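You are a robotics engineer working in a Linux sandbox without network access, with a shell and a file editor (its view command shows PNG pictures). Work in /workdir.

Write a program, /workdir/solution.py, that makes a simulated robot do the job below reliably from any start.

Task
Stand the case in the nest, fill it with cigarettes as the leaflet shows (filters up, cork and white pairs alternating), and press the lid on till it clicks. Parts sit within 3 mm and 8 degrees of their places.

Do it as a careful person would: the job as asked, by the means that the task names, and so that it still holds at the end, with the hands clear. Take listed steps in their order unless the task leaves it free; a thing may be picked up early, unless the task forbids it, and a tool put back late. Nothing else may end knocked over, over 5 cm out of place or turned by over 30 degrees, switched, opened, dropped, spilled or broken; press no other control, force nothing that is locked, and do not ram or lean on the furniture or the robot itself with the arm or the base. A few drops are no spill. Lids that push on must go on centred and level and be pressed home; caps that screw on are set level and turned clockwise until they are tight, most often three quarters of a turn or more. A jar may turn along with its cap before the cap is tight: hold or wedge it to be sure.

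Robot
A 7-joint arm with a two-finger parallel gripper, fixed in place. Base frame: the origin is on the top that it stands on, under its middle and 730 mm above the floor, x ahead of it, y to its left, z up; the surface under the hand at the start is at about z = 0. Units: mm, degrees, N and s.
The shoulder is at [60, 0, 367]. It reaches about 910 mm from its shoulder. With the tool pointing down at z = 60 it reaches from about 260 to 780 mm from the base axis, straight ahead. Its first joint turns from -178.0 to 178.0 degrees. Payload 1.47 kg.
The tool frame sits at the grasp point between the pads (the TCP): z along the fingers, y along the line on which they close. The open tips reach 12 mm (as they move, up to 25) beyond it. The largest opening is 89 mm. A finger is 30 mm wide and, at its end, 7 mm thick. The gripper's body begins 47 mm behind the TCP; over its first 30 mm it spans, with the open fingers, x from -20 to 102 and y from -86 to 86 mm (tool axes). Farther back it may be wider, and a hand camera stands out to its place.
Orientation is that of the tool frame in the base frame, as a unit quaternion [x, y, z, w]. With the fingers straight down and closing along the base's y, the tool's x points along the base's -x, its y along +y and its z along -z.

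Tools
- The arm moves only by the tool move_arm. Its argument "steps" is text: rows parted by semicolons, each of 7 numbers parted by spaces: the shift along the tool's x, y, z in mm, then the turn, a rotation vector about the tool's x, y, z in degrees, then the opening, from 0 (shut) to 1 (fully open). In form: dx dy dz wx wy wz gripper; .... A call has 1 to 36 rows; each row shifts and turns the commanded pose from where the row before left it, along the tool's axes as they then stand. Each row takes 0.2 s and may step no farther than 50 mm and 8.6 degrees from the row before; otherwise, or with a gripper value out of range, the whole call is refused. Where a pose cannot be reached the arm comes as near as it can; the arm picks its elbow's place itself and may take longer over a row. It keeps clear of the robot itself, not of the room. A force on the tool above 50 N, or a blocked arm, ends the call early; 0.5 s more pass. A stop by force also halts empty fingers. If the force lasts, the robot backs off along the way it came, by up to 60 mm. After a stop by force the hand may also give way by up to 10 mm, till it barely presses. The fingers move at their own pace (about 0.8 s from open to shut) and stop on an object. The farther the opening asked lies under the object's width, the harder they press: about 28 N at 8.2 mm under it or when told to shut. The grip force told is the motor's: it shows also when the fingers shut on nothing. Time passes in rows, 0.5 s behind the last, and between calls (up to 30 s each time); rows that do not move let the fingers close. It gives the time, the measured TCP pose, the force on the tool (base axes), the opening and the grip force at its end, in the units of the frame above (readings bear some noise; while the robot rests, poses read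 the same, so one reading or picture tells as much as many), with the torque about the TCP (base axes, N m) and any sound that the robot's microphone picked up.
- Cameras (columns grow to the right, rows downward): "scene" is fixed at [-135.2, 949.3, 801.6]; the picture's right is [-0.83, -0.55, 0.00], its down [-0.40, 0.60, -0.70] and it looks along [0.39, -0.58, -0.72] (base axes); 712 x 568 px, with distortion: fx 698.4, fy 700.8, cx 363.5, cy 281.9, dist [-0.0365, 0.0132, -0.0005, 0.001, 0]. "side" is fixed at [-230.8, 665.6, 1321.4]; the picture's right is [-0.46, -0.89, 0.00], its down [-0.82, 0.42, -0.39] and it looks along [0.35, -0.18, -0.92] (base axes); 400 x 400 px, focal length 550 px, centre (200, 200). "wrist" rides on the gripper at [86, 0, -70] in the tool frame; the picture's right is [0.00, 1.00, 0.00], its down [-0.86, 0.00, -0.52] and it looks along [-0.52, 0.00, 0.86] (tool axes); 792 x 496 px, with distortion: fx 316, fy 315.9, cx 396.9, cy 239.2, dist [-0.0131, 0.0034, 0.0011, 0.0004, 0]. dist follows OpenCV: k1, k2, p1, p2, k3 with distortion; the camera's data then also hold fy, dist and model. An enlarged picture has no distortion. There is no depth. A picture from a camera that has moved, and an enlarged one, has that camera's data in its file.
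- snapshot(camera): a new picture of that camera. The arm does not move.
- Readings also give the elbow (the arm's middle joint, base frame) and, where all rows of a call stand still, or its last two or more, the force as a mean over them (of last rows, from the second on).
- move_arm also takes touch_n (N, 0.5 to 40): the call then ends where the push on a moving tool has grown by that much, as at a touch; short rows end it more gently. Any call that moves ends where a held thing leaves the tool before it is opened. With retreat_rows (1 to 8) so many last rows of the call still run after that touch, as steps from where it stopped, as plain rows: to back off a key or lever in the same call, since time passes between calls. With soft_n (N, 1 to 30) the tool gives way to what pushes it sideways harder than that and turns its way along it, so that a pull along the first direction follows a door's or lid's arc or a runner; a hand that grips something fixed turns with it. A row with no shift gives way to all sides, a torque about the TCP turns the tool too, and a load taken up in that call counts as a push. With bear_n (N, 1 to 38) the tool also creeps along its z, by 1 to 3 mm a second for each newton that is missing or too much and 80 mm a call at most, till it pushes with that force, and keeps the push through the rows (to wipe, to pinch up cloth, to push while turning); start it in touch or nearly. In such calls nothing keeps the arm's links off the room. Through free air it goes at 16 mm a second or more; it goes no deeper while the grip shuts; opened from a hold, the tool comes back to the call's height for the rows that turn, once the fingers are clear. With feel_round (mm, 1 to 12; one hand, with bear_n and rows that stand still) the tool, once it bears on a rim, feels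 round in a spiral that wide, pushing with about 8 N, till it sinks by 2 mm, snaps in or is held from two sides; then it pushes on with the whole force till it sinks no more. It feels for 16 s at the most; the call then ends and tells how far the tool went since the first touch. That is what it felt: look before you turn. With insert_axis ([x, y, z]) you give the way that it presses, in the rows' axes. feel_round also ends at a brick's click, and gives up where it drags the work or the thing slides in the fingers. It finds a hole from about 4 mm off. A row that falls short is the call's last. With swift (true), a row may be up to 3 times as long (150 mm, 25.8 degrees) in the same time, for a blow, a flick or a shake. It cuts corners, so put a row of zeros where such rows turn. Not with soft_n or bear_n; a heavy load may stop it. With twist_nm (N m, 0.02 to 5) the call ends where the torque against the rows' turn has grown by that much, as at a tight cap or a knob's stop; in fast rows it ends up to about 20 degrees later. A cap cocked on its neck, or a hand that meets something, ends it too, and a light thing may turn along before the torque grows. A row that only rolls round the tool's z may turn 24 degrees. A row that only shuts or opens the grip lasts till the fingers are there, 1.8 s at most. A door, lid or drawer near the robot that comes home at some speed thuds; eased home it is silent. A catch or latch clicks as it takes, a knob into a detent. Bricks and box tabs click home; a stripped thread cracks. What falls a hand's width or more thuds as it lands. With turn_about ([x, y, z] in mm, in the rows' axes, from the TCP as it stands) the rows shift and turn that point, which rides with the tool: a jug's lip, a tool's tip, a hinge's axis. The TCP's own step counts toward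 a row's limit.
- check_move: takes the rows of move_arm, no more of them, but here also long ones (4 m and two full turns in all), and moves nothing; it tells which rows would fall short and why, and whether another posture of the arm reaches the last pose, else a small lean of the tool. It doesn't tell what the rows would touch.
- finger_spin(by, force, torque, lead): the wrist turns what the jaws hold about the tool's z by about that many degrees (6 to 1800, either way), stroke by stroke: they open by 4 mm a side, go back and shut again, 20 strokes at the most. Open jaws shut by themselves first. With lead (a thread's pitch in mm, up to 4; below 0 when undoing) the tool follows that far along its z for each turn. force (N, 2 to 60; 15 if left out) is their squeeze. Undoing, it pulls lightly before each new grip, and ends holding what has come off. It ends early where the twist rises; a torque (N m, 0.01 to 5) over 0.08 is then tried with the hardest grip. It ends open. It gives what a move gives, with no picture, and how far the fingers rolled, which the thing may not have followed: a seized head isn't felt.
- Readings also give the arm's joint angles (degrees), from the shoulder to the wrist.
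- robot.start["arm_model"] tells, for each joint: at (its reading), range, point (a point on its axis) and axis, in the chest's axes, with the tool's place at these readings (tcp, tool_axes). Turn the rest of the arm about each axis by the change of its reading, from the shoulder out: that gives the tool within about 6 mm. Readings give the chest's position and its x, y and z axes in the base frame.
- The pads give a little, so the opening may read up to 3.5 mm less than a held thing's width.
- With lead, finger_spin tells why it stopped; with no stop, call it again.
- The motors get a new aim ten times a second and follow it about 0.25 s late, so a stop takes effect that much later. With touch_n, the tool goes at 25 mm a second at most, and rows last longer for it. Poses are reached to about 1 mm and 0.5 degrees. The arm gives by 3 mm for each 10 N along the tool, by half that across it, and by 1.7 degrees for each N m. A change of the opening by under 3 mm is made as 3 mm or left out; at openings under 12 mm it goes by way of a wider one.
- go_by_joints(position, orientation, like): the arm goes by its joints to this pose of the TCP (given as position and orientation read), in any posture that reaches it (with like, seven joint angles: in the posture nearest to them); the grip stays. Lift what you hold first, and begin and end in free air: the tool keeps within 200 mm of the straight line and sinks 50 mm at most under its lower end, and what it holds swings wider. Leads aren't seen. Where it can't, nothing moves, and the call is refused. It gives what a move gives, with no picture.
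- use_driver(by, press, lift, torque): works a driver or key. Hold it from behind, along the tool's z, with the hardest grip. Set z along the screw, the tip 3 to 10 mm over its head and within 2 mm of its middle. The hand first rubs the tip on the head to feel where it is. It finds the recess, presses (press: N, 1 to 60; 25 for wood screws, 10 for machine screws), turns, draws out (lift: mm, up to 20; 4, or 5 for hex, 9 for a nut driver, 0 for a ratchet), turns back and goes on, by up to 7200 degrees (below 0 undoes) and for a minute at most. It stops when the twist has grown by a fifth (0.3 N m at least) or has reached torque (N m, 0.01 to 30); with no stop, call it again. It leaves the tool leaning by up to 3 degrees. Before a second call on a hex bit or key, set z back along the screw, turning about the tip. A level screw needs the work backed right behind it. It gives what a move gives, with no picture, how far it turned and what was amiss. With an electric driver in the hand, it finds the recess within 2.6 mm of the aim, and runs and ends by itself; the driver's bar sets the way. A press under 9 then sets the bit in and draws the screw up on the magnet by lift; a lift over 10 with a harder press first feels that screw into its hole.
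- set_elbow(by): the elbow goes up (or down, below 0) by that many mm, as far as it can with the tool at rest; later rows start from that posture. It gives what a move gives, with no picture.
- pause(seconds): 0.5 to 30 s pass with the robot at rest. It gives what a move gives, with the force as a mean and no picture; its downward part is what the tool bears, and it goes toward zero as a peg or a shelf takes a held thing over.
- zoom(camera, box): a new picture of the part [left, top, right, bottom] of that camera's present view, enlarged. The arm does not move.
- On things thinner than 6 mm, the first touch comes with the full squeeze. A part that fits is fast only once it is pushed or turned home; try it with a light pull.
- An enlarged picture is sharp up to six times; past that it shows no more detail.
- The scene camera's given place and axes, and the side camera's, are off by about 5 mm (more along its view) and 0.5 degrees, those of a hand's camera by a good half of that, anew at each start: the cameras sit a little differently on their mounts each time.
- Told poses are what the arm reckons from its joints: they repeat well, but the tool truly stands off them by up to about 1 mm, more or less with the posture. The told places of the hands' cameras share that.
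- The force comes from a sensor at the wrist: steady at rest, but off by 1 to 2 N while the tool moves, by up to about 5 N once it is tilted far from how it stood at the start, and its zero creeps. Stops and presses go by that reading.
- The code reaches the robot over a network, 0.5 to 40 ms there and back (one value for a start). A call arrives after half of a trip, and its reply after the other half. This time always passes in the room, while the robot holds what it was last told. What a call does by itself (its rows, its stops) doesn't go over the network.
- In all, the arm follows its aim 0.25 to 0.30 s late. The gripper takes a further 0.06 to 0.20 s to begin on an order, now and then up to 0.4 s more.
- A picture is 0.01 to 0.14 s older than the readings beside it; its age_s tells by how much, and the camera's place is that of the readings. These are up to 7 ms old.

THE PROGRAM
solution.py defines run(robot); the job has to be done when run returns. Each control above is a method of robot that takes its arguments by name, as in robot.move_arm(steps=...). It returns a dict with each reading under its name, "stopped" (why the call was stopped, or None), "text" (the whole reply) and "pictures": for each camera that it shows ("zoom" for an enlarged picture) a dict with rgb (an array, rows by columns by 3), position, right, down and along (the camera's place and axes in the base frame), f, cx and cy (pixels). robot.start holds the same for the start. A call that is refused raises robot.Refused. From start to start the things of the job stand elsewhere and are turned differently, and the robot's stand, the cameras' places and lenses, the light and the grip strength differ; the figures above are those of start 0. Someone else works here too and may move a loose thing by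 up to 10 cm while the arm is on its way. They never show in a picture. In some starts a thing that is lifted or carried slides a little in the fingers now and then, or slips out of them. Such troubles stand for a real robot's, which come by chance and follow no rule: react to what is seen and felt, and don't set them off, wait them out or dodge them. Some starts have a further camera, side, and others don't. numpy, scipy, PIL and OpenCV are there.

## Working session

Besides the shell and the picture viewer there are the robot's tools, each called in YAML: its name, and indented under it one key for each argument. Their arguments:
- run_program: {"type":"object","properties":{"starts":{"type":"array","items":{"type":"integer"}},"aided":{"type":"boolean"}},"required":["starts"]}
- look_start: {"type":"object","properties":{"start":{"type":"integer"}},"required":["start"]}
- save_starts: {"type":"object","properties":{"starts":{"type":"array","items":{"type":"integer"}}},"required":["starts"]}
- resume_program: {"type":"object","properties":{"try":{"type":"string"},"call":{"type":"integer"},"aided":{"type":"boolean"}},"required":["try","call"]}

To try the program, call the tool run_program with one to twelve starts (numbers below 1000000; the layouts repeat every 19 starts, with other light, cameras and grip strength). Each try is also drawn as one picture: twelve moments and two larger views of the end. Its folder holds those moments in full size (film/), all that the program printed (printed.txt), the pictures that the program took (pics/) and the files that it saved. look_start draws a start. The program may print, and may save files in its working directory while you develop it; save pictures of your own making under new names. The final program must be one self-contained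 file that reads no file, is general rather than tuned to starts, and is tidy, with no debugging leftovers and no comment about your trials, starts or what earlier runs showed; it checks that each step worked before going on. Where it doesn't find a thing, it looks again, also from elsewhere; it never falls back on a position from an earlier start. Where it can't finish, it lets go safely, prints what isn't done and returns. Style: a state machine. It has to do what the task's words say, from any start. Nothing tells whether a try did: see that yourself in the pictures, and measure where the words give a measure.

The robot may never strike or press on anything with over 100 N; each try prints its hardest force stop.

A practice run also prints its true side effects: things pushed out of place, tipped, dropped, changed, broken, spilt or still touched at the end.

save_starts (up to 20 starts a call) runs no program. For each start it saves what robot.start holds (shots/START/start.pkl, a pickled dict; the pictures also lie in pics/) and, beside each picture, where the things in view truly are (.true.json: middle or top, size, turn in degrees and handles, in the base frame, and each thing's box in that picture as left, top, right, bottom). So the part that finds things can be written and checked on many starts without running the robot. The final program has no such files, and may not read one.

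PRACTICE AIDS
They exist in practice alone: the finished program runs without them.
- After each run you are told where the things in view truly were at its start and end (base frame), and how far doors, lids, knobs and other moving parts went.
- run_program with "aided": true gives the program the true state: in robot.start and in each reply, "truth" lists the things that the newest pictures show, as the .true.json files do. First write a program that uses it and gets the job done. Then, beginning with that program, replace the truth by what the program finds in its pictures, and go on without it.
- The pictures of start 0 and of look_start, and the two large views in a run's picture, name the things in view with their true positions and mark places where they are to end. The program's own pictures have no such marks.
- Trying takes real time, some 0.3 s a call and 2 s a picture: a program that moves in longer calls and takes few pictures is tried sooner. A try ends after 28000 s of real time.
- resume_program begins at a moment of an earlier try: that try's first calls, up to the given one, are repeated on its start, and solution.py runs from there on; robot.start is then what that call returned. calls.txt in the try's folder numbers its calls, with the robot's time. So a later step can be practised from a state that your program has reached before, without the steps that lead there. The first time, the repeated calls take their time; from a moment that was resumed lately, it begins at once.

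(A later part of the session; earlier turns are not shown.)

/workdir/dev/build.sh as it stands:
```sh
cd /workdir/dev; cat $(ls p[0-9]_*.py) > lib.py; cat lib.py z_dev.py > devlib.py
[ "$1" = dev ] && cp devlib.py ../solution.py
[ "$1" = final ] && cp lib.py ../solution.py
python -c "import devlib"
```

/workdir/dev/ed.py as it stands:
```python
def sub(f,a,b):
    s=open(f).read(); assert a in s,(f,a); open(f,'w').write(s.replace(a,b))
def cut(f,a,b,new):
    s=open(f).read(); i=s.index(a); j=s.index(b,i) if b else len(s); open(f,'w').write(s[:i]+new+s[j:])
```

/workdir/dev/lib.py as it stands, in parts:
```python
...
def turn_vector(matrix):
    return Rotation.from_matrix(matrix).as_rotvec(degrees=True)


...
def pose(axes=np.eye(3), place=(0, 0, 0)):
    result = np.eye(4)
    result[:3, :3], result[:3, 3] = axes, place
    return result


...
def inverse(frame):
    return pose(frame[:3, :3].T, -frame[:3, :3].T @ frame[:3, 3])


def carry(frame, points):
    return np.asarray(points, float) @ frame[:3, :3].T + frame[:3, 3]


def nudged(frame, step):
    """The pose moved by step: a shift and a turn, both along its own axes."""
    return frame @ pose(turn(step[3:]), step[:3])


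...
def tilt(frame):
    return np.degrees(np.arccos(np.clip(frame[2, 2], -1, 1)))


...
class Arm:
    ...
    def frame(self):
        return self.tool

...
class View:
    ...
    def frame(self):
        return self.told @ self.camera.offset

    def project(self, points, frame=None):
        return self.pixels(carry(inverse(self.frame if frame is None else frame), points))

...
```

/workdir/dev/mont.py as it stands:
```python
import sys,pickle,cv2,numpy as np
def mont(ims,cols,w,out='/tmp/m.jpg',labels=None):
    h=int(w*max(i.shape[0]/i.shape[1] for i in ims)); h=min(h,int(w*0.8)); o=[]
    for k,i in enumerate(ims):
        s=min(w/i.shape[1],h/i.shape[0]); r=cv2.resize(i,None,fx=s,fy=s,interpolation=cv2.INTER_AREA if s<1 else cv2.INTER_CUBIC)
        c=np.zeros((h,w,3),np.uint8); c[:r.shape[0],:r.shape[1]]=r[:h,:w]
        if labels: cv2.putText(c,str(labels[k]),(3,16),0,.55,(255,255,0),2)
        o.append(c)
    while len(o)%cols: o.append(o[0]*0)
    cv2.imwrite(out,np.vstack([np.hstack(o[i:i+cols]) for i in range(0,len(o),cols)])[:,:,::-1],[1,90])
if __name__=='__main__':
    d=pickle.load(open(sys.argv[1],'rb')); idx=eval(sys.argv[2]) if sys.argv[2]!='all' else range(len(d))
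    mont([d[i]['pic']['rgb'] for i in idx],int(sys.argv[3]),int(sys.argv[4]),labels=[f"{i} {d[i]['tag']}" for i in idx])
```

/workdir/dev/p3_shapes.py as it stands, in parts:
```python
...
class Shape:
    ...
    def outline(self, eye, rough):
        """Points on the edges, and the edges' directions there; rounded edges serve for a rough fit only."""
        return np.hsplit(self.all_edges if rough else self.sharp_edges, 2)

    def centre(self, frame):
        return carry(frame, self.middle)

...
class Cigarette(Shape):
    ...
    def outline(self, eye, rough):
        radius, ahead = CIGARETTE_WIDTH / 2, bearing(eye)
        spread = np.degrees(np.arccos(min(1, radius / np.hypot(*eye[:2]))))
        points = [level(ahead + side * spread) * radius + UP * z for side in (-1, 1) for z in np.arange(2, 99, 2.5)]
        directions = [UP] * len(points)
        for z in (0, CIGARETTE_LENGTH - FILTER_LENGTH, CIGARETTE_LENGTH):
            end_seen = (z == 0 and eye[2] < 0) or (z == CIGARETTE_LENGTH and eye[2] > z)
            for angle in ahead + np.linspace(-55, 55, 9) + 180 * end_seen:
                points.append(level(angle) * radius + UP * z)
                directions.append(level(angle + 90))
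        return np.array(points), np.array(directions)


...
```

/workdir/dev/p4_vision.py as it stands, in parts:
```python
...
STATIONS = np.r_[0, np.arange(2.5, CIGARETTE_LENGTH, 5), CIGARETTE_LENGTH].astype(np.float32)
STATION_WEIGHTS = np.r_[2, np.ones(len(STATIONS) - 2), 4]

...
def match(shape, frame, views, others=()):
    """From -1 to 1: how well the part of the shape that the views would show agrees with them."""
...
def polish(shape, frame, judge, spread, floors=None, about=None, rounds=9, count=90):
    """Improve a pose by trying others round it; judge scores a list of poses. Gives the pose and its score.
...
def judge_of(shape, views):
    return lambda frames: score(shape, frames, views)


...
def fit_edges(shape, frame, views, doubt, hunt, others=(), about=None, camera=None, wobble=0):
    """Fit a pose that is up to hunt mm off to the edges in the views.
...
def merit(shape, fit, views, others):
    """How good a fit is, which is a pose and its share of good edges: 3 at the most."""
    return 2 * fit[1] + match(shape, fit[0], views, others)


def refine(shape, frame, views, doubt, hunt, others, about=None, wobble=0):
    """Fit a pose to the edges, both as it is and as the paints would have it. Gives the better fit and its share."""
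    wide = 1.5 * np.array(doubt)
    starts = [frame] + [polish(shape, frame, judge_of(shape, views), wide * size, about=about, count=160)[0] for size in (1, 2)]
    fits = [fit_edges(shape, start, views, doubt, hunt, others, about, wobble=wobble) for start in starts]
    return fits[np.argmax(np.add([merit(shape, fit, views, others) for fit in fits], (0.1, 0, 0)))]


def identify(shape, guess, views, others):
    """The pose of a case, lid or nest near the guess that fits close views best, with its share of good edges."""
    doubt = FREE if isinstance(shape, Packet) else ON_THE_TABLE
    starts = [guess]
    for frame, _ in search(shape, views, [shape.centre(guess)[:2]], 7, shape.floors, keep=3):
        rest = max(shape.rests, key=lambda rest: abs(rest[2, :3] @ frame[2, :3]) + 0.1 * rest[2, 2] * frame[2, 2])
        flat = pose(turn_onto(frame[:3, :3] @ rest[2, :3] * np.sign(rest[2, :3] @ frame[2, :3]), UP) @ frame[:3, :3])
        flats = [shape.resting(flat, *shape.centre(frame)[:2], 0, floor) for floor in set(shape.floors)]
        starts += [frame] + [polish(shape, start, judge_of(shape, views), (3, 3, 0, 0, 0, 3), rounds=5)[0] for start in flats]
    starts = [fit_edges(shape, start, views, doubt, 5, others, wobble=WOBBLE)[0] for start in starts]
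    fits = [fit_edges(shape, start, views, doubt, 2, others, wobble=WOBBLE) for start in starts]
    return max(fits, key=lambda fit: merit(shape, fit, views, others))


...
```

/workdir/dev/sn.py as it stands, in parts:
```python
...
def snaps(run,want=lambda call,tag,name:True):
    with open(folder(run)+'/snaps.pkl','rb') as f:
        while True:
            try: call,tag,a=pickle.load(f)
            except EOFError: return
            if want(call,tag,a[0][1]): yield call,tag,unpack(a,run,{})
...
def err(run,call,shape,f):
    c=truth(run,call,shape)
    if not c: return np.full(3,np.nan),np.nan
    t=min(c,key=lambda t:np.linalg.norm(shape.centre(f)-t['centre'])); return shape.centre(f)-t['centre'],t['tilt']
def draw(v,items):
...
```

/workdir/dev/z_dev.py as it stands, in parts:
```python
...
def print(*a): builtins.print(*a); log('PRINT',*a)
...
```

```bash
cd /workdir/dev; grep -v "untwist" ../runs/020_start41/log.txt | awk -F'[][]' '$2>=108' | cut -c1-175 | head -100
```

```text
[109] racked cork cigarette [243.8 174.7  61. ] tilt 0.1 moved [-2.5 -0.1  0. ] 0.1deg q1.00 m0.72 err [-1.2 -0.3  0. ] tilt 0
[111] grip True 7.5
[115]   target case [223.9 368.6  48.3] tilt 0.0 moved [-0.2 -0.   0. ] 0.0deg q0.71 m0.98 err [-0.1 -1.4 -1.7] tilt 0
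[116]   scene case q0.88
[116]   held(2) cork cigarette [226.7 390.8 170.9] tilt 28.0 moved [-1.2 -3.4 -9.5] 27.9deg q0.61 m0.67 err [-1.3 -4.2 -9.1] tilt 0
[118]   target case [224.  369.1  48.6] tilt 0.0 moved [0.  0.5 0.3] 0.3deg q0.69 m0.35 err [-0.  -0.9 -1.4] tilt 0
[119]   scene case q0.86
[119]   held(2) cork cigarette [229.5 399.7 182.6] tilt 3.5 moved [1.9 5.1 1.9] 3.3deg q0.75 m0.72 err [ 2.5  4.7 -8.4] tilt 28
[122]   target case [223.8 368.8  48.6] tilt 0.0 moved [-0.2 -0.2 -0. ] 0.1deg q0.76 m0.37 err [-0.2 -1.2 -1.4] tilt 0
[123]   scene case q0.87
[123]   held(2) cork cigarette [227.8 394.9 142.4] tilt 0.9 moved [ 0.2  0.8 -0.4] 0.9deg q0.71 m0.66 err [ 2.8  4.9 -9.6] tilt 25
[125]   REPLY move_arm stopped in row 19: touch [215.8, 367.7, 146.5] | None [-0.3, -0.1, -0.5] 7.5
[126] lowered cork cigarette [226.7 394.7  36.1] [-0.1 -0.1 -0.4]
[129] incell cork cigarette [225.6 401.2  68.7] tilt 2.3 moved [-2.   6.7  2. ] 2.3deg q0.60 m0.45 err [9.6 6.2 0.7] tilt 0
[129] choose cork cigarette 24 w8/24 skew 0 lean 43/45 head 37/50 to [227.6 394.5  57.6] 0.8s
[131] confirm cork cigarette [219.2 400.6  67.6] tilt 3.7 moved [-6.4 -0.6 -1.1] 3.0deg q0.45 m0.82 err [ 3.2  5.6 -0.4] tilt 0
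[133] grip False 5.6
[135] PRINT fetch: the fingers missed the cork cigarette
[140] idstick cork cigarette [221.3 398.6  66.8] tilt 4.4 moved [ 2.  -2.  -0.8] 4.1deg q0.55 m0.43 err [ 5.3  3.6 -1.2] tilt 0
[140] idstick cork cigarette [219.4 386.6  65. ] tilt 11.7 moved [ 3.1  5.8 -1.7] 12.5deg q0.57 m0.38 err [ 3.4 -8.4 -3. ] tilt 0
[140] idstick cork cigarette [216.9 394.8  64.6] tilt 0.4 moved [-10.7   0.2  -2. ] 2.5deg q0.82 m0.00 err [ 0.9 -0.2 -3.4] tilt 0
[140] idstick cork cigarette [221.6 402.7  57.1] tilt 129.7 moved [ 2.5  1.9 -1.9] 4.2deg q0.47 m0.41 err [  5.6   7.7 -10.9] tilt 0
[140] idstick cork cigarette [219.3 384.   69.9] tilt 108.2 moved [-0.   0.4 -1.8] 5.3deg q0.30 m0.25 err [  3.3 -11.    1.9] tilt 0
[144] identify case [224.1 369.8  49.6] tilt 0.6 moved [0.3 0.9 0.9] 0.8deg q0.74 m0.83 err [-0.9 -0.2 -0.4] tilt 0
[149] suggest cork cigarette [226. 461.  24.] [227. 490.  16.] 2.0s err [ 0.6 -1.3  1.7] tilt 68
[153] idstick cork cigarette [224.6 461.5  22.9] tilt 68.5 moved [-1.   0.8 -0.7] 6.2deg q0.94 m0.99 err [-0.4 -0.5  0.9] tilt 68
[153] idstick cork cigarette [229.  396.7  66.8] tilt 0.5 moved [ 1.   1.4 -0.7] 6.3deg q0.60 m-0.04 err [13.   1.7 -1.2] tilt 0
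[153] idstick cork cigarette [224.6 461.5  22.9] tilt 68.4 moved [0.3 0.2 0.1] 2.3deg q0.91 m0.99 err [-0.4 -0.5  0.9] tilt 68
[153] idstick cork cigarette [224.6 461.5  22.9] tilt 68.5 moved [-0.   0.6  1.7] 7.2deg q0.94 m0.99 err [-0.4 -0.5  0.9] tilt 68
[153] choose cork cigarette 24 w8/24 skew 0 lean 4/65 head -91/126 to [228.  395.3  58.6] 0.7s
[155] confirm cork cigarette [224.9 461.6  23. ] tilt 68.4 moved [0.3 0.1 0.1] 0.2deg q1.00 m0.83 err [-0.1 -0.4  1. ] tilt 68
[157] grip True 8.1
[161]   target case [224.9 369.5  49.6] tilt 0.0 moved [ 0.5 -0.1  0. ] 0.2deg q0.69 m0.88 err [-0.1 -0.5 -0.4] tilt 0
[162]   scene case q0.88
[162]   held(2) cork cigarette [227.4 394.8 181.5] tilt 0.4 moved [-0.3 -0.1  0.3] 0.4deg q0.86 m0.34 err [ 0.4 -1.2  1.5] tilt 0
[165]   target case [224.7 369.3  49.6] tilt 0.0 moved [-0.2 -0.2  0. ] 0.1deg q0.91 m0.93 err [-0.3 -0.7 -0.4] tilt 0
[166]   scene case q0.88
[166]   held(2) cork cigarette [228.1 395.4 143.4] tilt 0.1 moved [-0.3  0.4 -0.1] 0.1deg q0.89 m0.37 err [ 0.1 -0.6  0.4] tilt 0
[168] lowered cork cigarette [227.7 395.8  40.2] [-0.2  0.  -0.1]
[171] incell cork cigarette [228.6 395.5  68.1] tilt 0.2 moved [0.4 0.5 0.6] 0.2deg q0.95 m0.72 err [ 0.6 -1.5  0.1] tilt 0
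[171] choose cork cigarette 24 w8/24 skew 0 lean 0/0 head 30/66 to [218.4 368.6  58.6] 0.1s
[173] racked cork cigarette [324.6 120.5  61. ] tilt 0.1 moved [-1.7  0.7  0. ] 0.1deg q0.85 m0.84 err [-0.4  0.5  0. ] tilt 0
[175] grip True 8.1
[179]   target case [224.7 370.1  49.6] tilt 0.0 moved [-0.   0.8  0. ] 0.0deg q0.60 m0.79 err [-0.3 -0.9 -0.4] tilt 0
[180]   scene case q0.92
[180]   held(2) cork cigarette [218.2 368.1 182.5] tilt 0.1 moved [ 0.  -0.2  0.9] 0.1deg q0.58 m0.67 err [ 0.2 -0.9  0.5] tilt 0
[183]   target case [224.4 370.1  49.6] tilt 0.0 moved [-0.3 -0.  -0. ] 0.1deg q0.73 m0.84 err [-0.6 -0.9 -0.4] tilt 0
[184]   scene case q0.91
[184]   held(2) cork cigarette [216.4 364.9 130.9] tilt 26.4 moved [ -1.9  -3.7 -12.9] 26.3deg q0.67 m0.70 err [ -1.6  -4.1 -12.1] tilt 0
[186]   target case [224.8 370.4  49.9] tilt 0.0 moved [0.4 0.3 0.3] 0.3deg q0.69 m0.38 err [-0.2 -0.6 -0.1] tilt 0
[187]   scene case q0.86
[187]   held(2) cork cigarette [218.4 369.6 144.4] tilt 0.9 moved [0.5 0.6 0.3] 0.8deg q0.71 m0.69 err [  1.4   1.6 -11.6] tilt 26
[189]   REPLY move_arm stopped in row 13: touch [208.9, 345.8, 183.3] | None [0.0, -0.4, 1.2] 8.1
[190] lowered cork cigarette [218.7 370.2  69.8] [ 0.1 -0.1  0.8]
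[191]   REPLY move_arm  [208.8, 345.5, 183.3] | thud [0.1, -0.1, -0.1] 23.7
[193] incell cork cigarette [212.6 374.7  70.1] tilt 2.0 moved [-6.   5.1  2.2] 2.0deg q0.70 m0.33 err [ -2.4 -20.3   2.1] tilt 0
[193] choose cork cigarette 24 w8/24 skew 0 lean 2/0 head 82/67 to [218.5 369.7  58.9] 0.3s
[195] confirm cork cigarette [211.3 375.   70.1] tilt 1.9 moved [-1.2  0.3 -0. ] 0.1deg q0.45 m0.39 err [ -3.7 -20.    2.1] tilt 0
[195] PRINT fetch: the cork cigarette is not where it was seen
[200] idstick cork cigarette [213.3 392.7  69.2] tilt 7.9 moved [ 0.7 18.  -0.9] 8.1deg q0.58 m0.61 err [-1.7 -2.3  1.2] tilt 0
[200] idstick cork cigarette [236.3 344.4  65.3] tilt 9.7 moved [ 2.3 -1.7 -2.6] 9.8deg q0.43 m0.40 err [  9.3 -52.6  -2.7] tilt 0
[200] idstick cork cigarette [222.2 373.   64.3] tilt 4.4 moved [ 3.6  3.3 -3.6] 7.2deg q0.55 m0.40 err [  7.2 -22.   -3.7] tilt 0
[200] idstick cork cigarette [220.2 370.4  49.1] tilt 16.3 moved [ 1.3  0.5 -0. ] 4.9deg q0.54 m0.67 err [  5.2 -24.6 -18.9] tilt 0
[200] idstick cork cigarette [209.4 373.2  38.3] tilt 15.7 moved [  1.4   2.9 -11.7] 8.5deg q0.38 m0.16 err [ -5.6 -21.8 -29.7] tilt 0
[204] identify case [224.5 370.3  49.8] tilt 0.4 moved [-0.3 -0.1 -0.1] 0.8deg q0.83 m0.89 err [-0.5 -0.7 -0.2] tilt 0
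[209] suggest cork cigarette [229. 320.  46.] [239. 365.  34.] [200. 321.  46.] [247. 369.  71.] 2.3s err [ 13.9 -74.5 -22.5] tilt 0
[213] idstick cork cigarette [234.1 319.7  49. ] tilt 30.9 moved [ 5.3 -0.8  3.5] 5.2deg q0.31 m0.11 err [  7.1 -77.3 -19. ] tilt 0
[213] idstick cork cigarette [232.6 345.2  67.5] tilt 0.6 moved [-0.6 -0.7 -0.2] 6.6deg q0.55 m0.34 err [  5.6 -51.8  -0.5] tilt 0
[213] idstick cork cigarette [229.7 370.1  67.4] tilt 0.5 moved [-0.9 -0.9 -0.4] 1.8deg q0.57 m0.20 err [  2.7 -26.9  -0.6] tilt 0
[213] idstick cork cigarette [228.6 352.9  50.1] tilt 83.6 moved [ 0.4 -0.9  0. ] 4.0deg q0.43 m0.42 err [  1.6 -44.1 -17.9] tilt 0
[213] idstick cork cigarette [229.  353.3  47.6] tilt 93.8 moved [-1.3 23.   1.4] 3.9deg q0.33 m0.44 err [  2.  -43.7 -20.4] tilt 0
[217] idstick cork cigarette [235.2 351.3  26.7] tilt 89.7 moved [ -3.8 -13.9  -7.2] 4.4deg q0.33 m0.22 err [  8.2 -45.7 -41.3] tilt 0
[217] idstick cork cigarette [231.6 369.7  66.8] tilt 0.2 moved [ 1.  -1.3 -1. ] 0.4deg q0.54 m0.40 err [  4.6 -27.3  -1.2] tilt 0
[217] idstick cork cigarette [218.5 368.6  68.1] tilt 0.1 moved [ 0.5 -1.   0.3] 2.4deg q0.49 m0.27 err [  3.5 -26.4   0.1] tilt 0
[217] idstick cork cigarette [213.7 368.7  50.3] tilt 17.2 moved [0.2 8.1 1.7] 3.8deg q0.56 m0.57 err [ -1.3 -26.3 -17.7] tilt 0
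[217] idstick cork cigarette [214.3 364.6  45.5] tilt 13.1 moved [-14.4  -4.1  -4.1] 7.5deg q0.57 m0.67 err [ -0.7 -30.4 -22.5] tilt 0
[221] idstick cork cigarette [200.7 315.7  51.3] tilt 155.1 moved [ 0.3 -5.2  5.7] 6.7deg q0.40 m0.11 err [-14.3 -79.3 -16.7] tilt 0
[221] idstick cork cigarette [220.6 345.6  67.8] tilt 0.2 moved [-0.1  1.   0.1] 4.4deg q0.48 m0.40 err [  5.6 -49.4  -0.2] tilt 0
[221] idstick cork cigarette [219.8 357.7  67.3] tilt 0.1 moved [ 0.5  0.5 -0.5] 1.9deg q0.46 m0.40 err [  4.8 -37.3  -0.7] tilt 0
[221] idstick cork cigarette [204.1 341.8  42.8] tilt 18.0 moved [ 3.2  1.8 -5.7] 2.7deg q0.37 m0.20 err [-10.9 -53.2 -25.2] tilt 0
[221] idstick cork cigarette [191.  319.7  42.9] tilt 133.9 moved [ 0.9 -2.   0.3] 2.7deg q0.14 m0.27 err [-24.  -75.3 -25.1] tilt 0
[235] suggest cork cigarette [219. 434.  10.] [240. 355.  41.] [235. 336.  21.] [230. 391.  20.] 11.5s err [ -8.   36.8 -58.4] tilt 0
[239] idstick cork cigarette [217.9 435.4   9.1] tilt 96.7 moved [-1.1  1.6 -0.5] 0.8deg q0.32 m0.27 err [ -9.1  38.4 -58.9] tilt 0
[239] idstick cork cigarette [217.7 375.9  65.1] tilt 1.8 moved [ 1.  -6.3 -2.6] 2.0deg q0.55 m0.67 err [  2.7 -19.1  -2.9] tilt 0
[239] idstick cork cigarette [207.2 365.2  69.7] tilt 9.2 moved [-10.9  -4.5   2. ] 9.4deg q0.41 m0.57 err [ -7.8 -29.8   1.7] tilt 0
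[239] idstick cork cigarette [226.2 448.2  39.4] tilt 33.9 moved [-0.2 -0.1 -3.8] 4.7deg q0.33 m0.04 err [ -0.8  51.2 -28.6] tilt 0
[239] idstick cork cigarette [215.5 438.9  14.3] tilt 107.7 moved [-10.7  -2.4  -8.6] 6.7deg q0.41 m0.45 err [-11.5  41.9 -53.7] tilt 0
[243] idstick cork cigarette [241.2 354.8  40.7] tilt 40.8 moved [ 0.8 -0.4  0.2] 5.0deg q0.33 m0.15 err [ 14.2 -42.2 -27.3] tilt 0
[243] idstick cork cigarette [224.2 353.8  66.1] tilt 1.1 moved [ 3.5  9.2 -1.7] 6.4deg q0.52 m0.29 err [  9.2 -41.2  -1.9] tilt 0
[243] idstick cork cigarette [225.  354.7  61.8] tilt 5.0 moved [ 5.6 -2.5 -6. ] 8.1deg q0.47 m0.33 err [ 10.  -40.3  -6.2] tilt 0
[243] idstick cork cigarette [242.7 349.4  43.6] tilt 22.4 moved [-0.3 -1.  -4.8] 2.8deg q0.54 m0.27 err [ 15.7 -47.6 -24.4] tilt 0
[243] idstick cork cigarette [242.1 353.8  42.8] tilt 19.6 moved [-1.5 -4.  -6.8] 6.3deg q0.46 m0.34 err [ 15.1 -43.2 -25.2] tilt 0
[247] idstick cork cigarette [235.4 336.3  21.2] tilt 111.1 moved [ 0.  -0.1 -0.1] 2.3deg q0.20 m0.57 err [  8.4 -60.7 -46.8] tilt 0
[247] idstick cork cigarette [233.3 354.4  67.1] tilt 3.0 moved [ 1.5 -4.1 -0.7] 3.8deg q0.49 m0.22 err [  6.3 -42.6  -0.9] tilt 0
[247] idstick cork cigarette [217.1 370.3  67.3] tilt 0.4 moved [-0.9  0.6 -0.5] 6.1deg q0.43 m0.20 err [  2.1 -24.7  -0.7] tilt 0
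[247] idstick cork cigarette [237.7 355.9  25.4] tilt 92.5 moved [-0.4  9.1 -0.9] 3.0deg q0.29 m0.62 err [ 10.7 -41.1 -42.6] tilt 0
[247] idstick cork cigarette [234.4 385.6  24.4] tilt 91.8 moved [-1.2 13.7 -1.2] 1.5deg q0.30 m0.57 err [  7.4 -11.4 -43.6] tilt 0
[247] PRINT fill: the cork cigarette is not to be found
[252] idstick cork cigarette [214.5 379.   70.3] tilt 8.6 moved [2.4 4.2 0.3] 7.6deg q0.46 m0.31 err [ -0.5 -16.    2.3] tilt 0
[252] idstick cork cigarette [219.4 365.4  63.6] tilt 2.6 moved [ 1.4 -4.3 -4.1] 3.0deg q0.52 m0.40 err [  4.4 -29.6  -4.4] tilt 0
```

```bash
cd /workdir/dev; cat > v.py <<'E'
"""python v.py RUN 'calls' tagprefix : draw prior (green) and fit (red)"""
import sys
from sn import *
from mont import mont
run,calls,pre=sys.argv[1],eval(sys.argv[2]),sys.argv[3]
ims=[];lab=[]
for call,tag,a in snaps(run,lambda c,t,n:c in calls and t.startswith(pre)):
    sh,prior,views,fit=a[0],a[1],a[2],a[-1]
    for v in views:
        im=draw(v,[(sh,fit[0])])
        own,_=sh.outline(carry(inverse(prior),v.frame[:3,3]),False)
        for p in v.project(carry(prior,own)):
            if abs(p).max()<3000: cv2.circle(im,tuple(int(c*16) for c in p),14,(0,255,0),-1,16,4)
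        ims.append(im); lab.append(f'{call} {tag} q{fit[1]:.2f}')
mont(ims,int(sys.argv[4]) if len(sys.argv)>4 else 2,int(sys.argv[5]) if len(sys.argv)>5 else 700,labels=lab)
E
python v.py 020_start41 '[116,119,184]' held 2 640
```

```text
(no output)
```

View /tmp/m.jpg

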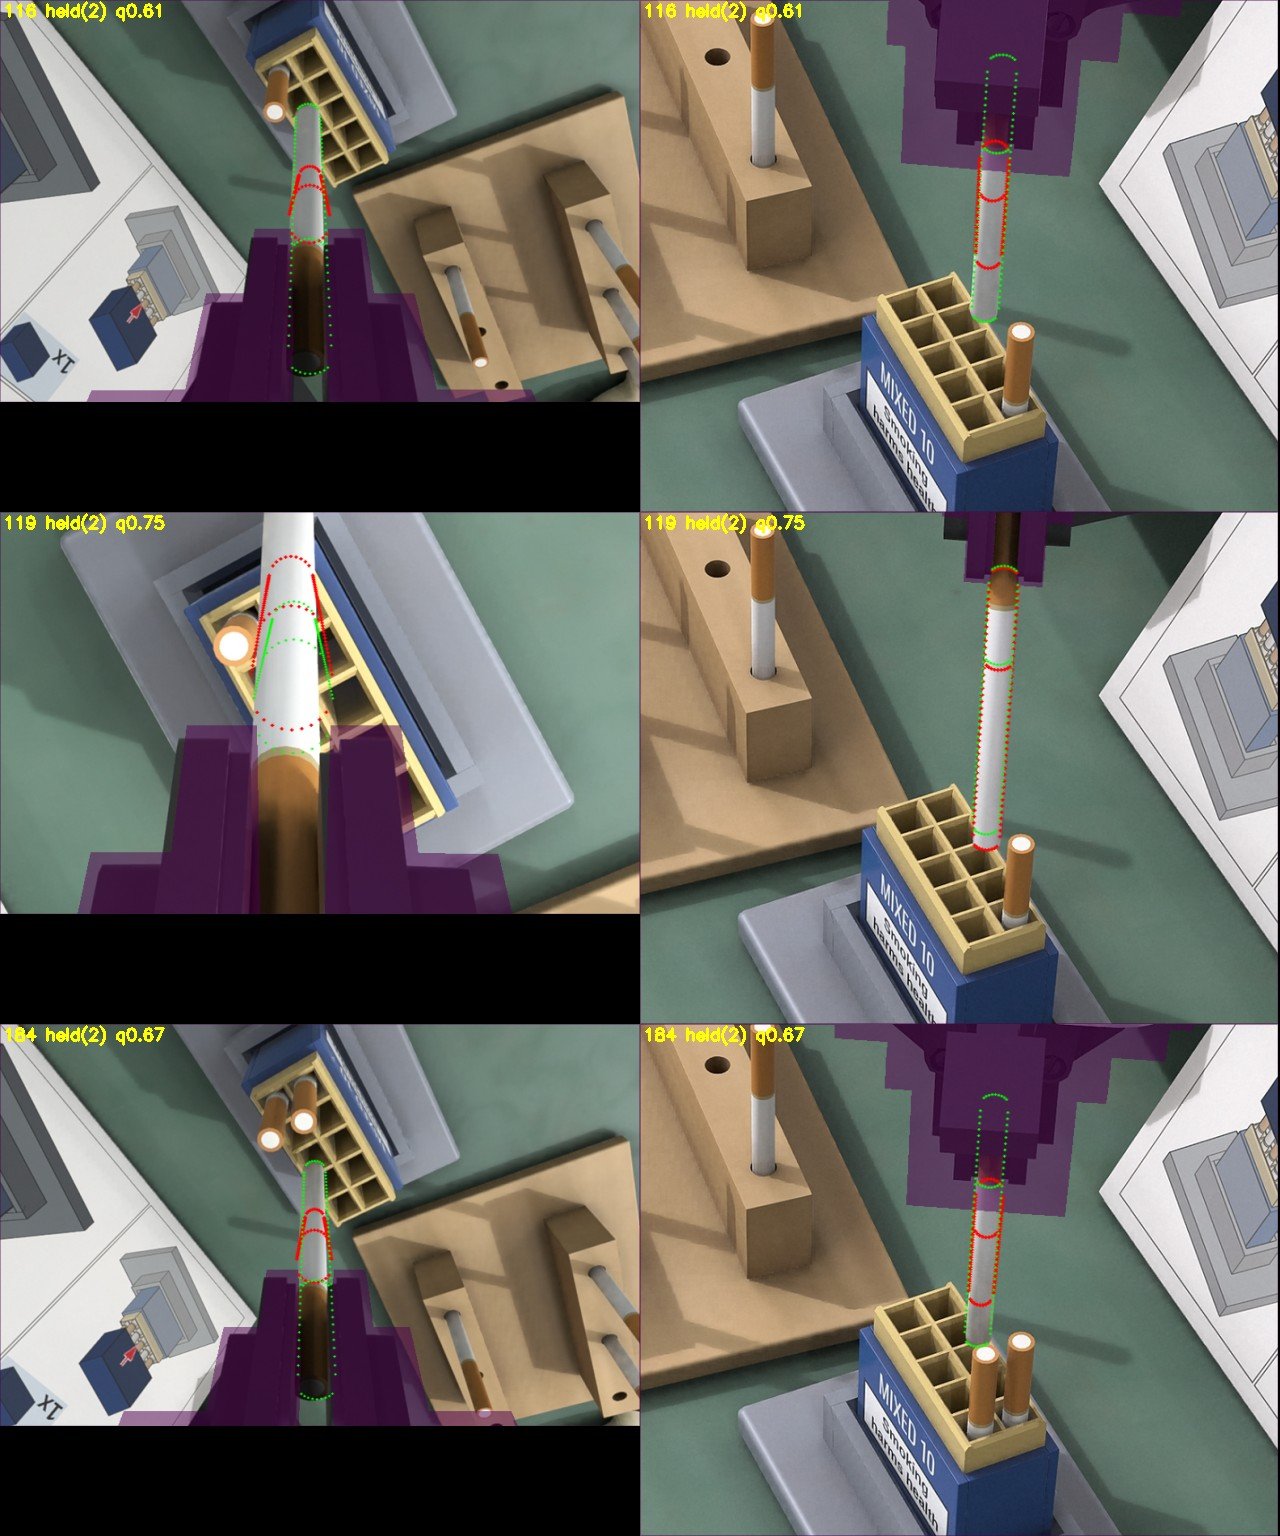

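```bash
cd /workdir/dev; python - <<'E'
from ed import *
sub('p3_shapes.py',"np.linspace(-55, 55, 9)","np.linspace(-55, 55, 19)")
f='p4_vision.py'
sub(f,"STATION_WEIGHTS = np.r_[2, np.ones","STATION_WEIGHTS = np.r_[4, np.ones")
cut(f,'def refine(','def identify(','''def refine(shape, frame, views, doubt, hunt, others, about=None, wobble=0):
    """Fit a pose to the edges, both as it is and as the paints would have it. Gives the better fit and its share.

    The farther a fit lies beyond the doubt, the better it has to be."""
    def worth(fit):
        move = inverse(about) @ fit[0] @ inverse(frame) @ about
        surprise = np.r_[move[:3, 3], turn_vector(move[:3, :3])] / np.maximum(doubt, 1)
        return merit(shape, fit, views, others) - 0.12 * np.log1p(surprise @ surprise)

    about = pose(place=shape.centre(frame)) if about is None else about
    wide = 1.5 * np.array(doubt)
    starts = [frame] + [polish(shape, frame, judge_of(shape, views), wide * size, about=about, count=160)[0] for size in (1, 2)]
    return max((fit_edges(shape, start, views, doubt, hunt, others, about, wobble=wobble) for start in starts), key=worth)


''')
E
sh build.sh; cat > t_held.py <<'E'
"""held fits, as recorded and with the prior slid: python t_held.py wobble runs..."""
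import sys
from sn import *
W=float(sys.argv[1]); rng=np.random.default_rng(0)
for run in sys.argv[2:]:
    Q=[];E=[];bad=[];n=0;M=[];FQ=[]
    for call,tag,a in snaps(run,lambda c,t,n:t.startswith('held(')):
        sh,prior,views,doubt,hunt,others,about,old=a
        e0,t0=err(run,call,sh,prior)
        if abs(tilt(prior)-t0)>8: continue
        fit=refine(sh,prior,views,doubt,hunt,others,about,W); e,t=err(run,call,sh,fit[0])
        Q.append(fit[1]); M.append(match(sh,fit[0],views,others)); E.append([*e,tilt(fit[0])-t])
        if abs(tilt(fit[0])-t)>3 or np.linalg.norm(e)>3.5: bad.append(('true',call,e,round(tilt(fit[0])),t))
        step=np.array([rng.normal()*2.5,0,rng.normal()*3,0,rng.normal()*8,0])
        slid=nudged(about,step)@inverse(about)@fit[0]
        f2=refine(sh,slid,views,doubt,hunt,others,about,W); n+=1
        d=np.linalg.norm(f2[0][:3,3]-fit[0][:3,3])
        if d>1.5: bad.append((call,sh.name[:4],step[[0,2,4]],round(d,1),f'q{f2[1]:.2f} m{match(sh,f2[0],views,others):.2f}'))
    print(run,n,'q',np.percentile(Q,[0,10,50])*100,'m',np.percentile(M,[0,10,50])*100,'sd',np.std(E,0)*10,*bad,flush=True)
E
(timeout 560 python t_held.py 0.3 020_start{41,38,39,40} >/tmp/a.txt 2>&1 & timeout 560 python t_held.py 0.3 020_start{42,43,44,45} > /tmp/b.txt 2>&1; wait); cat /tmp/a.txt /tmp/b.txt | sed 's/np.float64//g;s/array//g'
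```

```text
020_start41 11 q [75.1 78.1 88.6] m [36.8 41.7 63.4] sd [ 3.9  5.6 14.8 11.3] (75, 'cork', ([ 3.3,  2.8, -5.6]), (2.0), 'q0.82 m0.47') (94, 'cork', ([ -5.8,  -0.7, -10. ]), (7.8), 'q0.65 m0.68') (116, 'cork', ([ 1. ,  3.1, -1. ]), (3.8), 'q0.79 m0.69') ('true', 184, ([ 0.1,  0.3, -4.5]), 4, 0)
020_start38 25 q [74.6 86.2 95.5] m [34.1 48.4 64.3] sd [4.3 7.6 4.4 5.7] (82, 'cork', ([3.4, 2.3, 2.1]), (4.0), 'q0.63 m0.75') (97, 'cork', ([-0.8,  4.4, 15.7]), (1.5), 'q0.59 m0.60') (101, 'cork', ([4.5, 3.9, 2.9]), (4.3), 'q0.55 m0.75') (137, 'cork', ([-1.1, -3.5, 13.9]), (6.4), 'q0.64 m0.74') (191, 'whit', ([0.1, 6. , 1.5]), (7.3), 'q0.73 m0.35') (209, 'whit', ([-3.2,  1.9,  4.6]), (2.2), 'q0.75 m0.52') (245, 'whit', ([  0.4,  -1.8, -10.7]), (5.1), 'q0.56 m0.67') (262, 'lid', ([-3.5,  1.5,  7.9]), (4.8), 'q0.57 m0.88') (285, 'lid', ([-3.2, -2.1,  5. ]), (5.1), 'q0.64 m0.92')
020_start39 24 q [67.2 78.1 93.1] m [23.4 40.8 67.2] sd [7.3 3.2 4.2 4. ] (76, 'cork', ([ 1.7, -2.3, 11.4]), (5.3), 'q0.66 m0.83') (80, 'cork', ([1.8, 2.5, 9.3]), (4.9), 'q0.70 m0.83') (99, 'cork', ([-3.6, -0.4, -6.2]), (3.1), 'q0.72 m0.67') (117, 'cork', ([-2.6, -3.1,  2.1]), (1.7), 'q0.69 m0.73') (132, 'cork', ([ 0.9,  4. , -0.1]), (5.1), 'q0.71 m0.64') (136, 'cork', ([2.6, 4.2, 9.2]), (9.7), 'q0.80 m0.77') (150, 'cork', ([-5.9,  3.7,  2.7]), (1.5), 'q0.86 m0.71') (154, 'cork', ([1.1, 1.1, 3.1]), (5.8), 'q0.65 m0.75') (169, 'cork', ([  0.8,  -1.1, -15.2]), (1.8), 'q0.65 m0.61') (187, 'whit', ([-0.7,  0.3, -6.8]), (4.9), 'q0.73 m0.65') (191, 'whit', ([ -1.3,  -0. , -11.9]), (5.2), 'q0.66 m0.43') (205, 'whit', ([ 0.8, -0.3, -9.5]), (3.6), 'q0.65 m0.72') (209, 'whit', ([-6. ,  1.5, -2.4]), (5.9), 'q0.62 m0.50') (223, 'whit', ([-1.3, -0.7, 14.5]), (5.3), 'q0.71 m0.63') (227, 'whit', ([ -0.1,   0.3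, -11.9]), (4.4), 'q0.65 m0.62') (241, 'whit', ([4.1, 2.8, 8.5]), (4.1), 'q0.60 m0.70')
020_start40 24 q [68.5 80.1 86.6] m [52.4 56.5 66. ] sd [3.9 3.7 3.5 3.9] (55, 'case', ([-0.5, -3.1,  4.9]), (6.3), 'q0.58 m0.74') (59, 'case', ([-0.5, -1.3,  4.2]), (4.6), 'q0.61 m0.57') (82, 'cork', ([ -1.2,  -5.8, -10.5]), (5.3), 'q0.71 m0.75') (101, 'cork', ([ 4.1, -3.8, -4.7]), (3.2), 'q0.71 m0.65') (119, 'cork', ([-1.5, -4.8,  5.8]), (3.4), 'q0.67 m0.61') (151, 'cork', ([ 0.3,  6.9, -6.3]), (7.6), 'q0.59 m0.73') (155, 'cork', ([ 1.5, -0.6,  4.5]), (2.5), 'q0.68 m0.47') (191, 'whit', ([ 3.4,  3. , -1.2]), (3.6), 'q0.71 m0.68') (205, 'whit', ([-1.2, -3. , -5.6]), (10.8), 'q0.76 m0.66') (227, 'whit', ([-2.4, -9.3, -9.1]), (5.3), 'q0.63 m0.62') (241, 'whit', ([ 3.2, -1. ,  6.8]), (3.9), 'q0.73 m0.64')
020_start42 26 q [64.  73.9 89.2] m [38.4 47.1 66.7] sd [3.4 2.8 4.5 7.6] (132, 'cork', ([ 2.3,  0.3, -5.9]), (2.9), 'q0.62 m0.66') (172, 'cork', ([ 3.7, -3.8, 12.1]), (2.4), 'q0.62 m0.68') (186, 'cork', ([3.4, 2.3, 2.1]), (7.4), 'q0.61 m0.63') (204, 'whit', ([4.5, 3.9, 2.9]), (7.1), 'q0.67 m0.48') (208, 'whit', ([-3. , -0. ,  5.3]), (2.3), 'q0.69 m0.48') (226, 'whit', ([ 1.7, -3.6, -5.3]), (4.7), 'q0.64 m0.51') (240, 'whit', ([-1.1, -3.5, 13.9]), (7.6), 'q0.60 m0.76') (258, 'whit', ([4. , 4. , 5.1]), (5.7), 'q0.72 m0.64') (280, 'lid', ([ 2.5, -1.9, 14.6]), (8.9), 'q0.66 m0.80') ('true', 284, ([0.3, 0.3, 0.7]), 4, 0) (284, 'lid', ([-3.3, -2. ,  7.5]), (2.9), 'q0.70 m0.89')
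020_start43 25 q [65.8 76.8 86.6] m [38.4 46.2 62.5] sd [ 4.8  7.   5.8 10.5] (59, 'case', ([-1.6, -1.1, -8.7]), (3.9), 'q0.72 m0.87') (81, 'cork', ([ 3.2, -2.3, 13.5]), (3.8), 'q0.64 m0.81') (96, 'cork', ([-0.7,  4.7, -3.5]), (5.2), 'q0.67 m0.77') (100, 'cork', ([-1.8,  0.7,  8.3]), (4.0), 'q0.66 m0.75') (118, 'cork', ([-3.5,  1.5,  7.9]), (4.8), 'q0.63 m0.74') (132, 'cork', ([-0.4, -3.2,  7. ]), (5.1), 'q0.62 m0.66') (150, 'cork', ([-5.6,  1.2, -4.7]), (1.7), 'q0.76 m0.54') (168, 'cork', ([ 1.7, -2.3, 11.4]), (3.4), 'q0.63 m0.44') (172, 'cork', ([1.8, 2.5, 9.3]), (3.1), 'q0.47 m0.67') (190, 'whit', ([-3.6, -0.4, -6.2]), (3.1), 'q0.75 m0.62') (204, 'whit', ([-3.6,  0.8, -4.5]), (3.4), 'q0.50 m0.62') (208, 'whit', ([-2.6, -3.1,  2.1]), (1.6), 'q0.81 m0.57') (226, 'whit', ([2.6, 4.2, 9.2]), (5.7), 'q0.66 m0.62') (261, 'lid', ([  0.8,  -1.1, -15.2]), (7.8), 'q0.71 m0.94')
020_start44 25 q [73.3 79.4 84.8] m [29.3 33.8 50.7] sd [5.9 5.  6.9 4.4] (58, 'case', ([ 0.8, -0.3, -9.5]), (2.4), 'q0.80 m0.80') (77, 'cork', ([-6. ,  1.5, -2.4]), (12.8), 'q0.57 m0.55') (81, 'cork', ([-1.3, -0.7, 14.5]), (2.3), 'q0.60 m0.62') (96, 'cork', ([ -0.1,   0.3, -11.9]), (8.1), 'q0.66 m0.55') (100, 'cork', ([4.1, 2.8, 8.5]), (4.2), 'q0.55 m0.59') (118, 'cork', ([  1.5,  -0.5, -11.8]), (1.7), 'q0.60 m0.62') (190, 'whit', ([-1.2,  1.8, -5.3]), (3.1), 'q0.69 m0.40') (226, 'whit', ([ 0.3,  6.9, -6.3]), (11.9), 'q0.46 m0.30') (263, 'lid', ([  7.7,  -0.2, -16.1]), (10.8), 'q0.30 m0.40')
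020_start45 24 q [73.2 78.7 91.6] m [44.2 51.2 67.9] sd [3.5 5.  3.1 3.7] (72, 'case', ([-1.2, -3. , -5.6]), (5.8), 'q0.55 m0.60') (76, 'case', ([-3.7,  3.6, 12.7]), (4.3), 'q0.55 m0.63') (131, 'cork', ([-1. ,  7.7, -2.6]), (5.9), 'q0.72 m0.72') (221, 'whit', ([  0.1,  -2.2, -10.3]), (4.6), 'q0.73 m0.62') (225, 'whit', ([ 3.6,  1.4, -3. ]), (3.8), 'q0.62 m0.61') (243, 'whit', ([ 0.3, -3.2, -8. ]), (8.1), 'q0.72 m0.33') (257, 'whit', ([-1.6,  2.2, -9.4]), (6.4), 'q0.71 m0.65')
```

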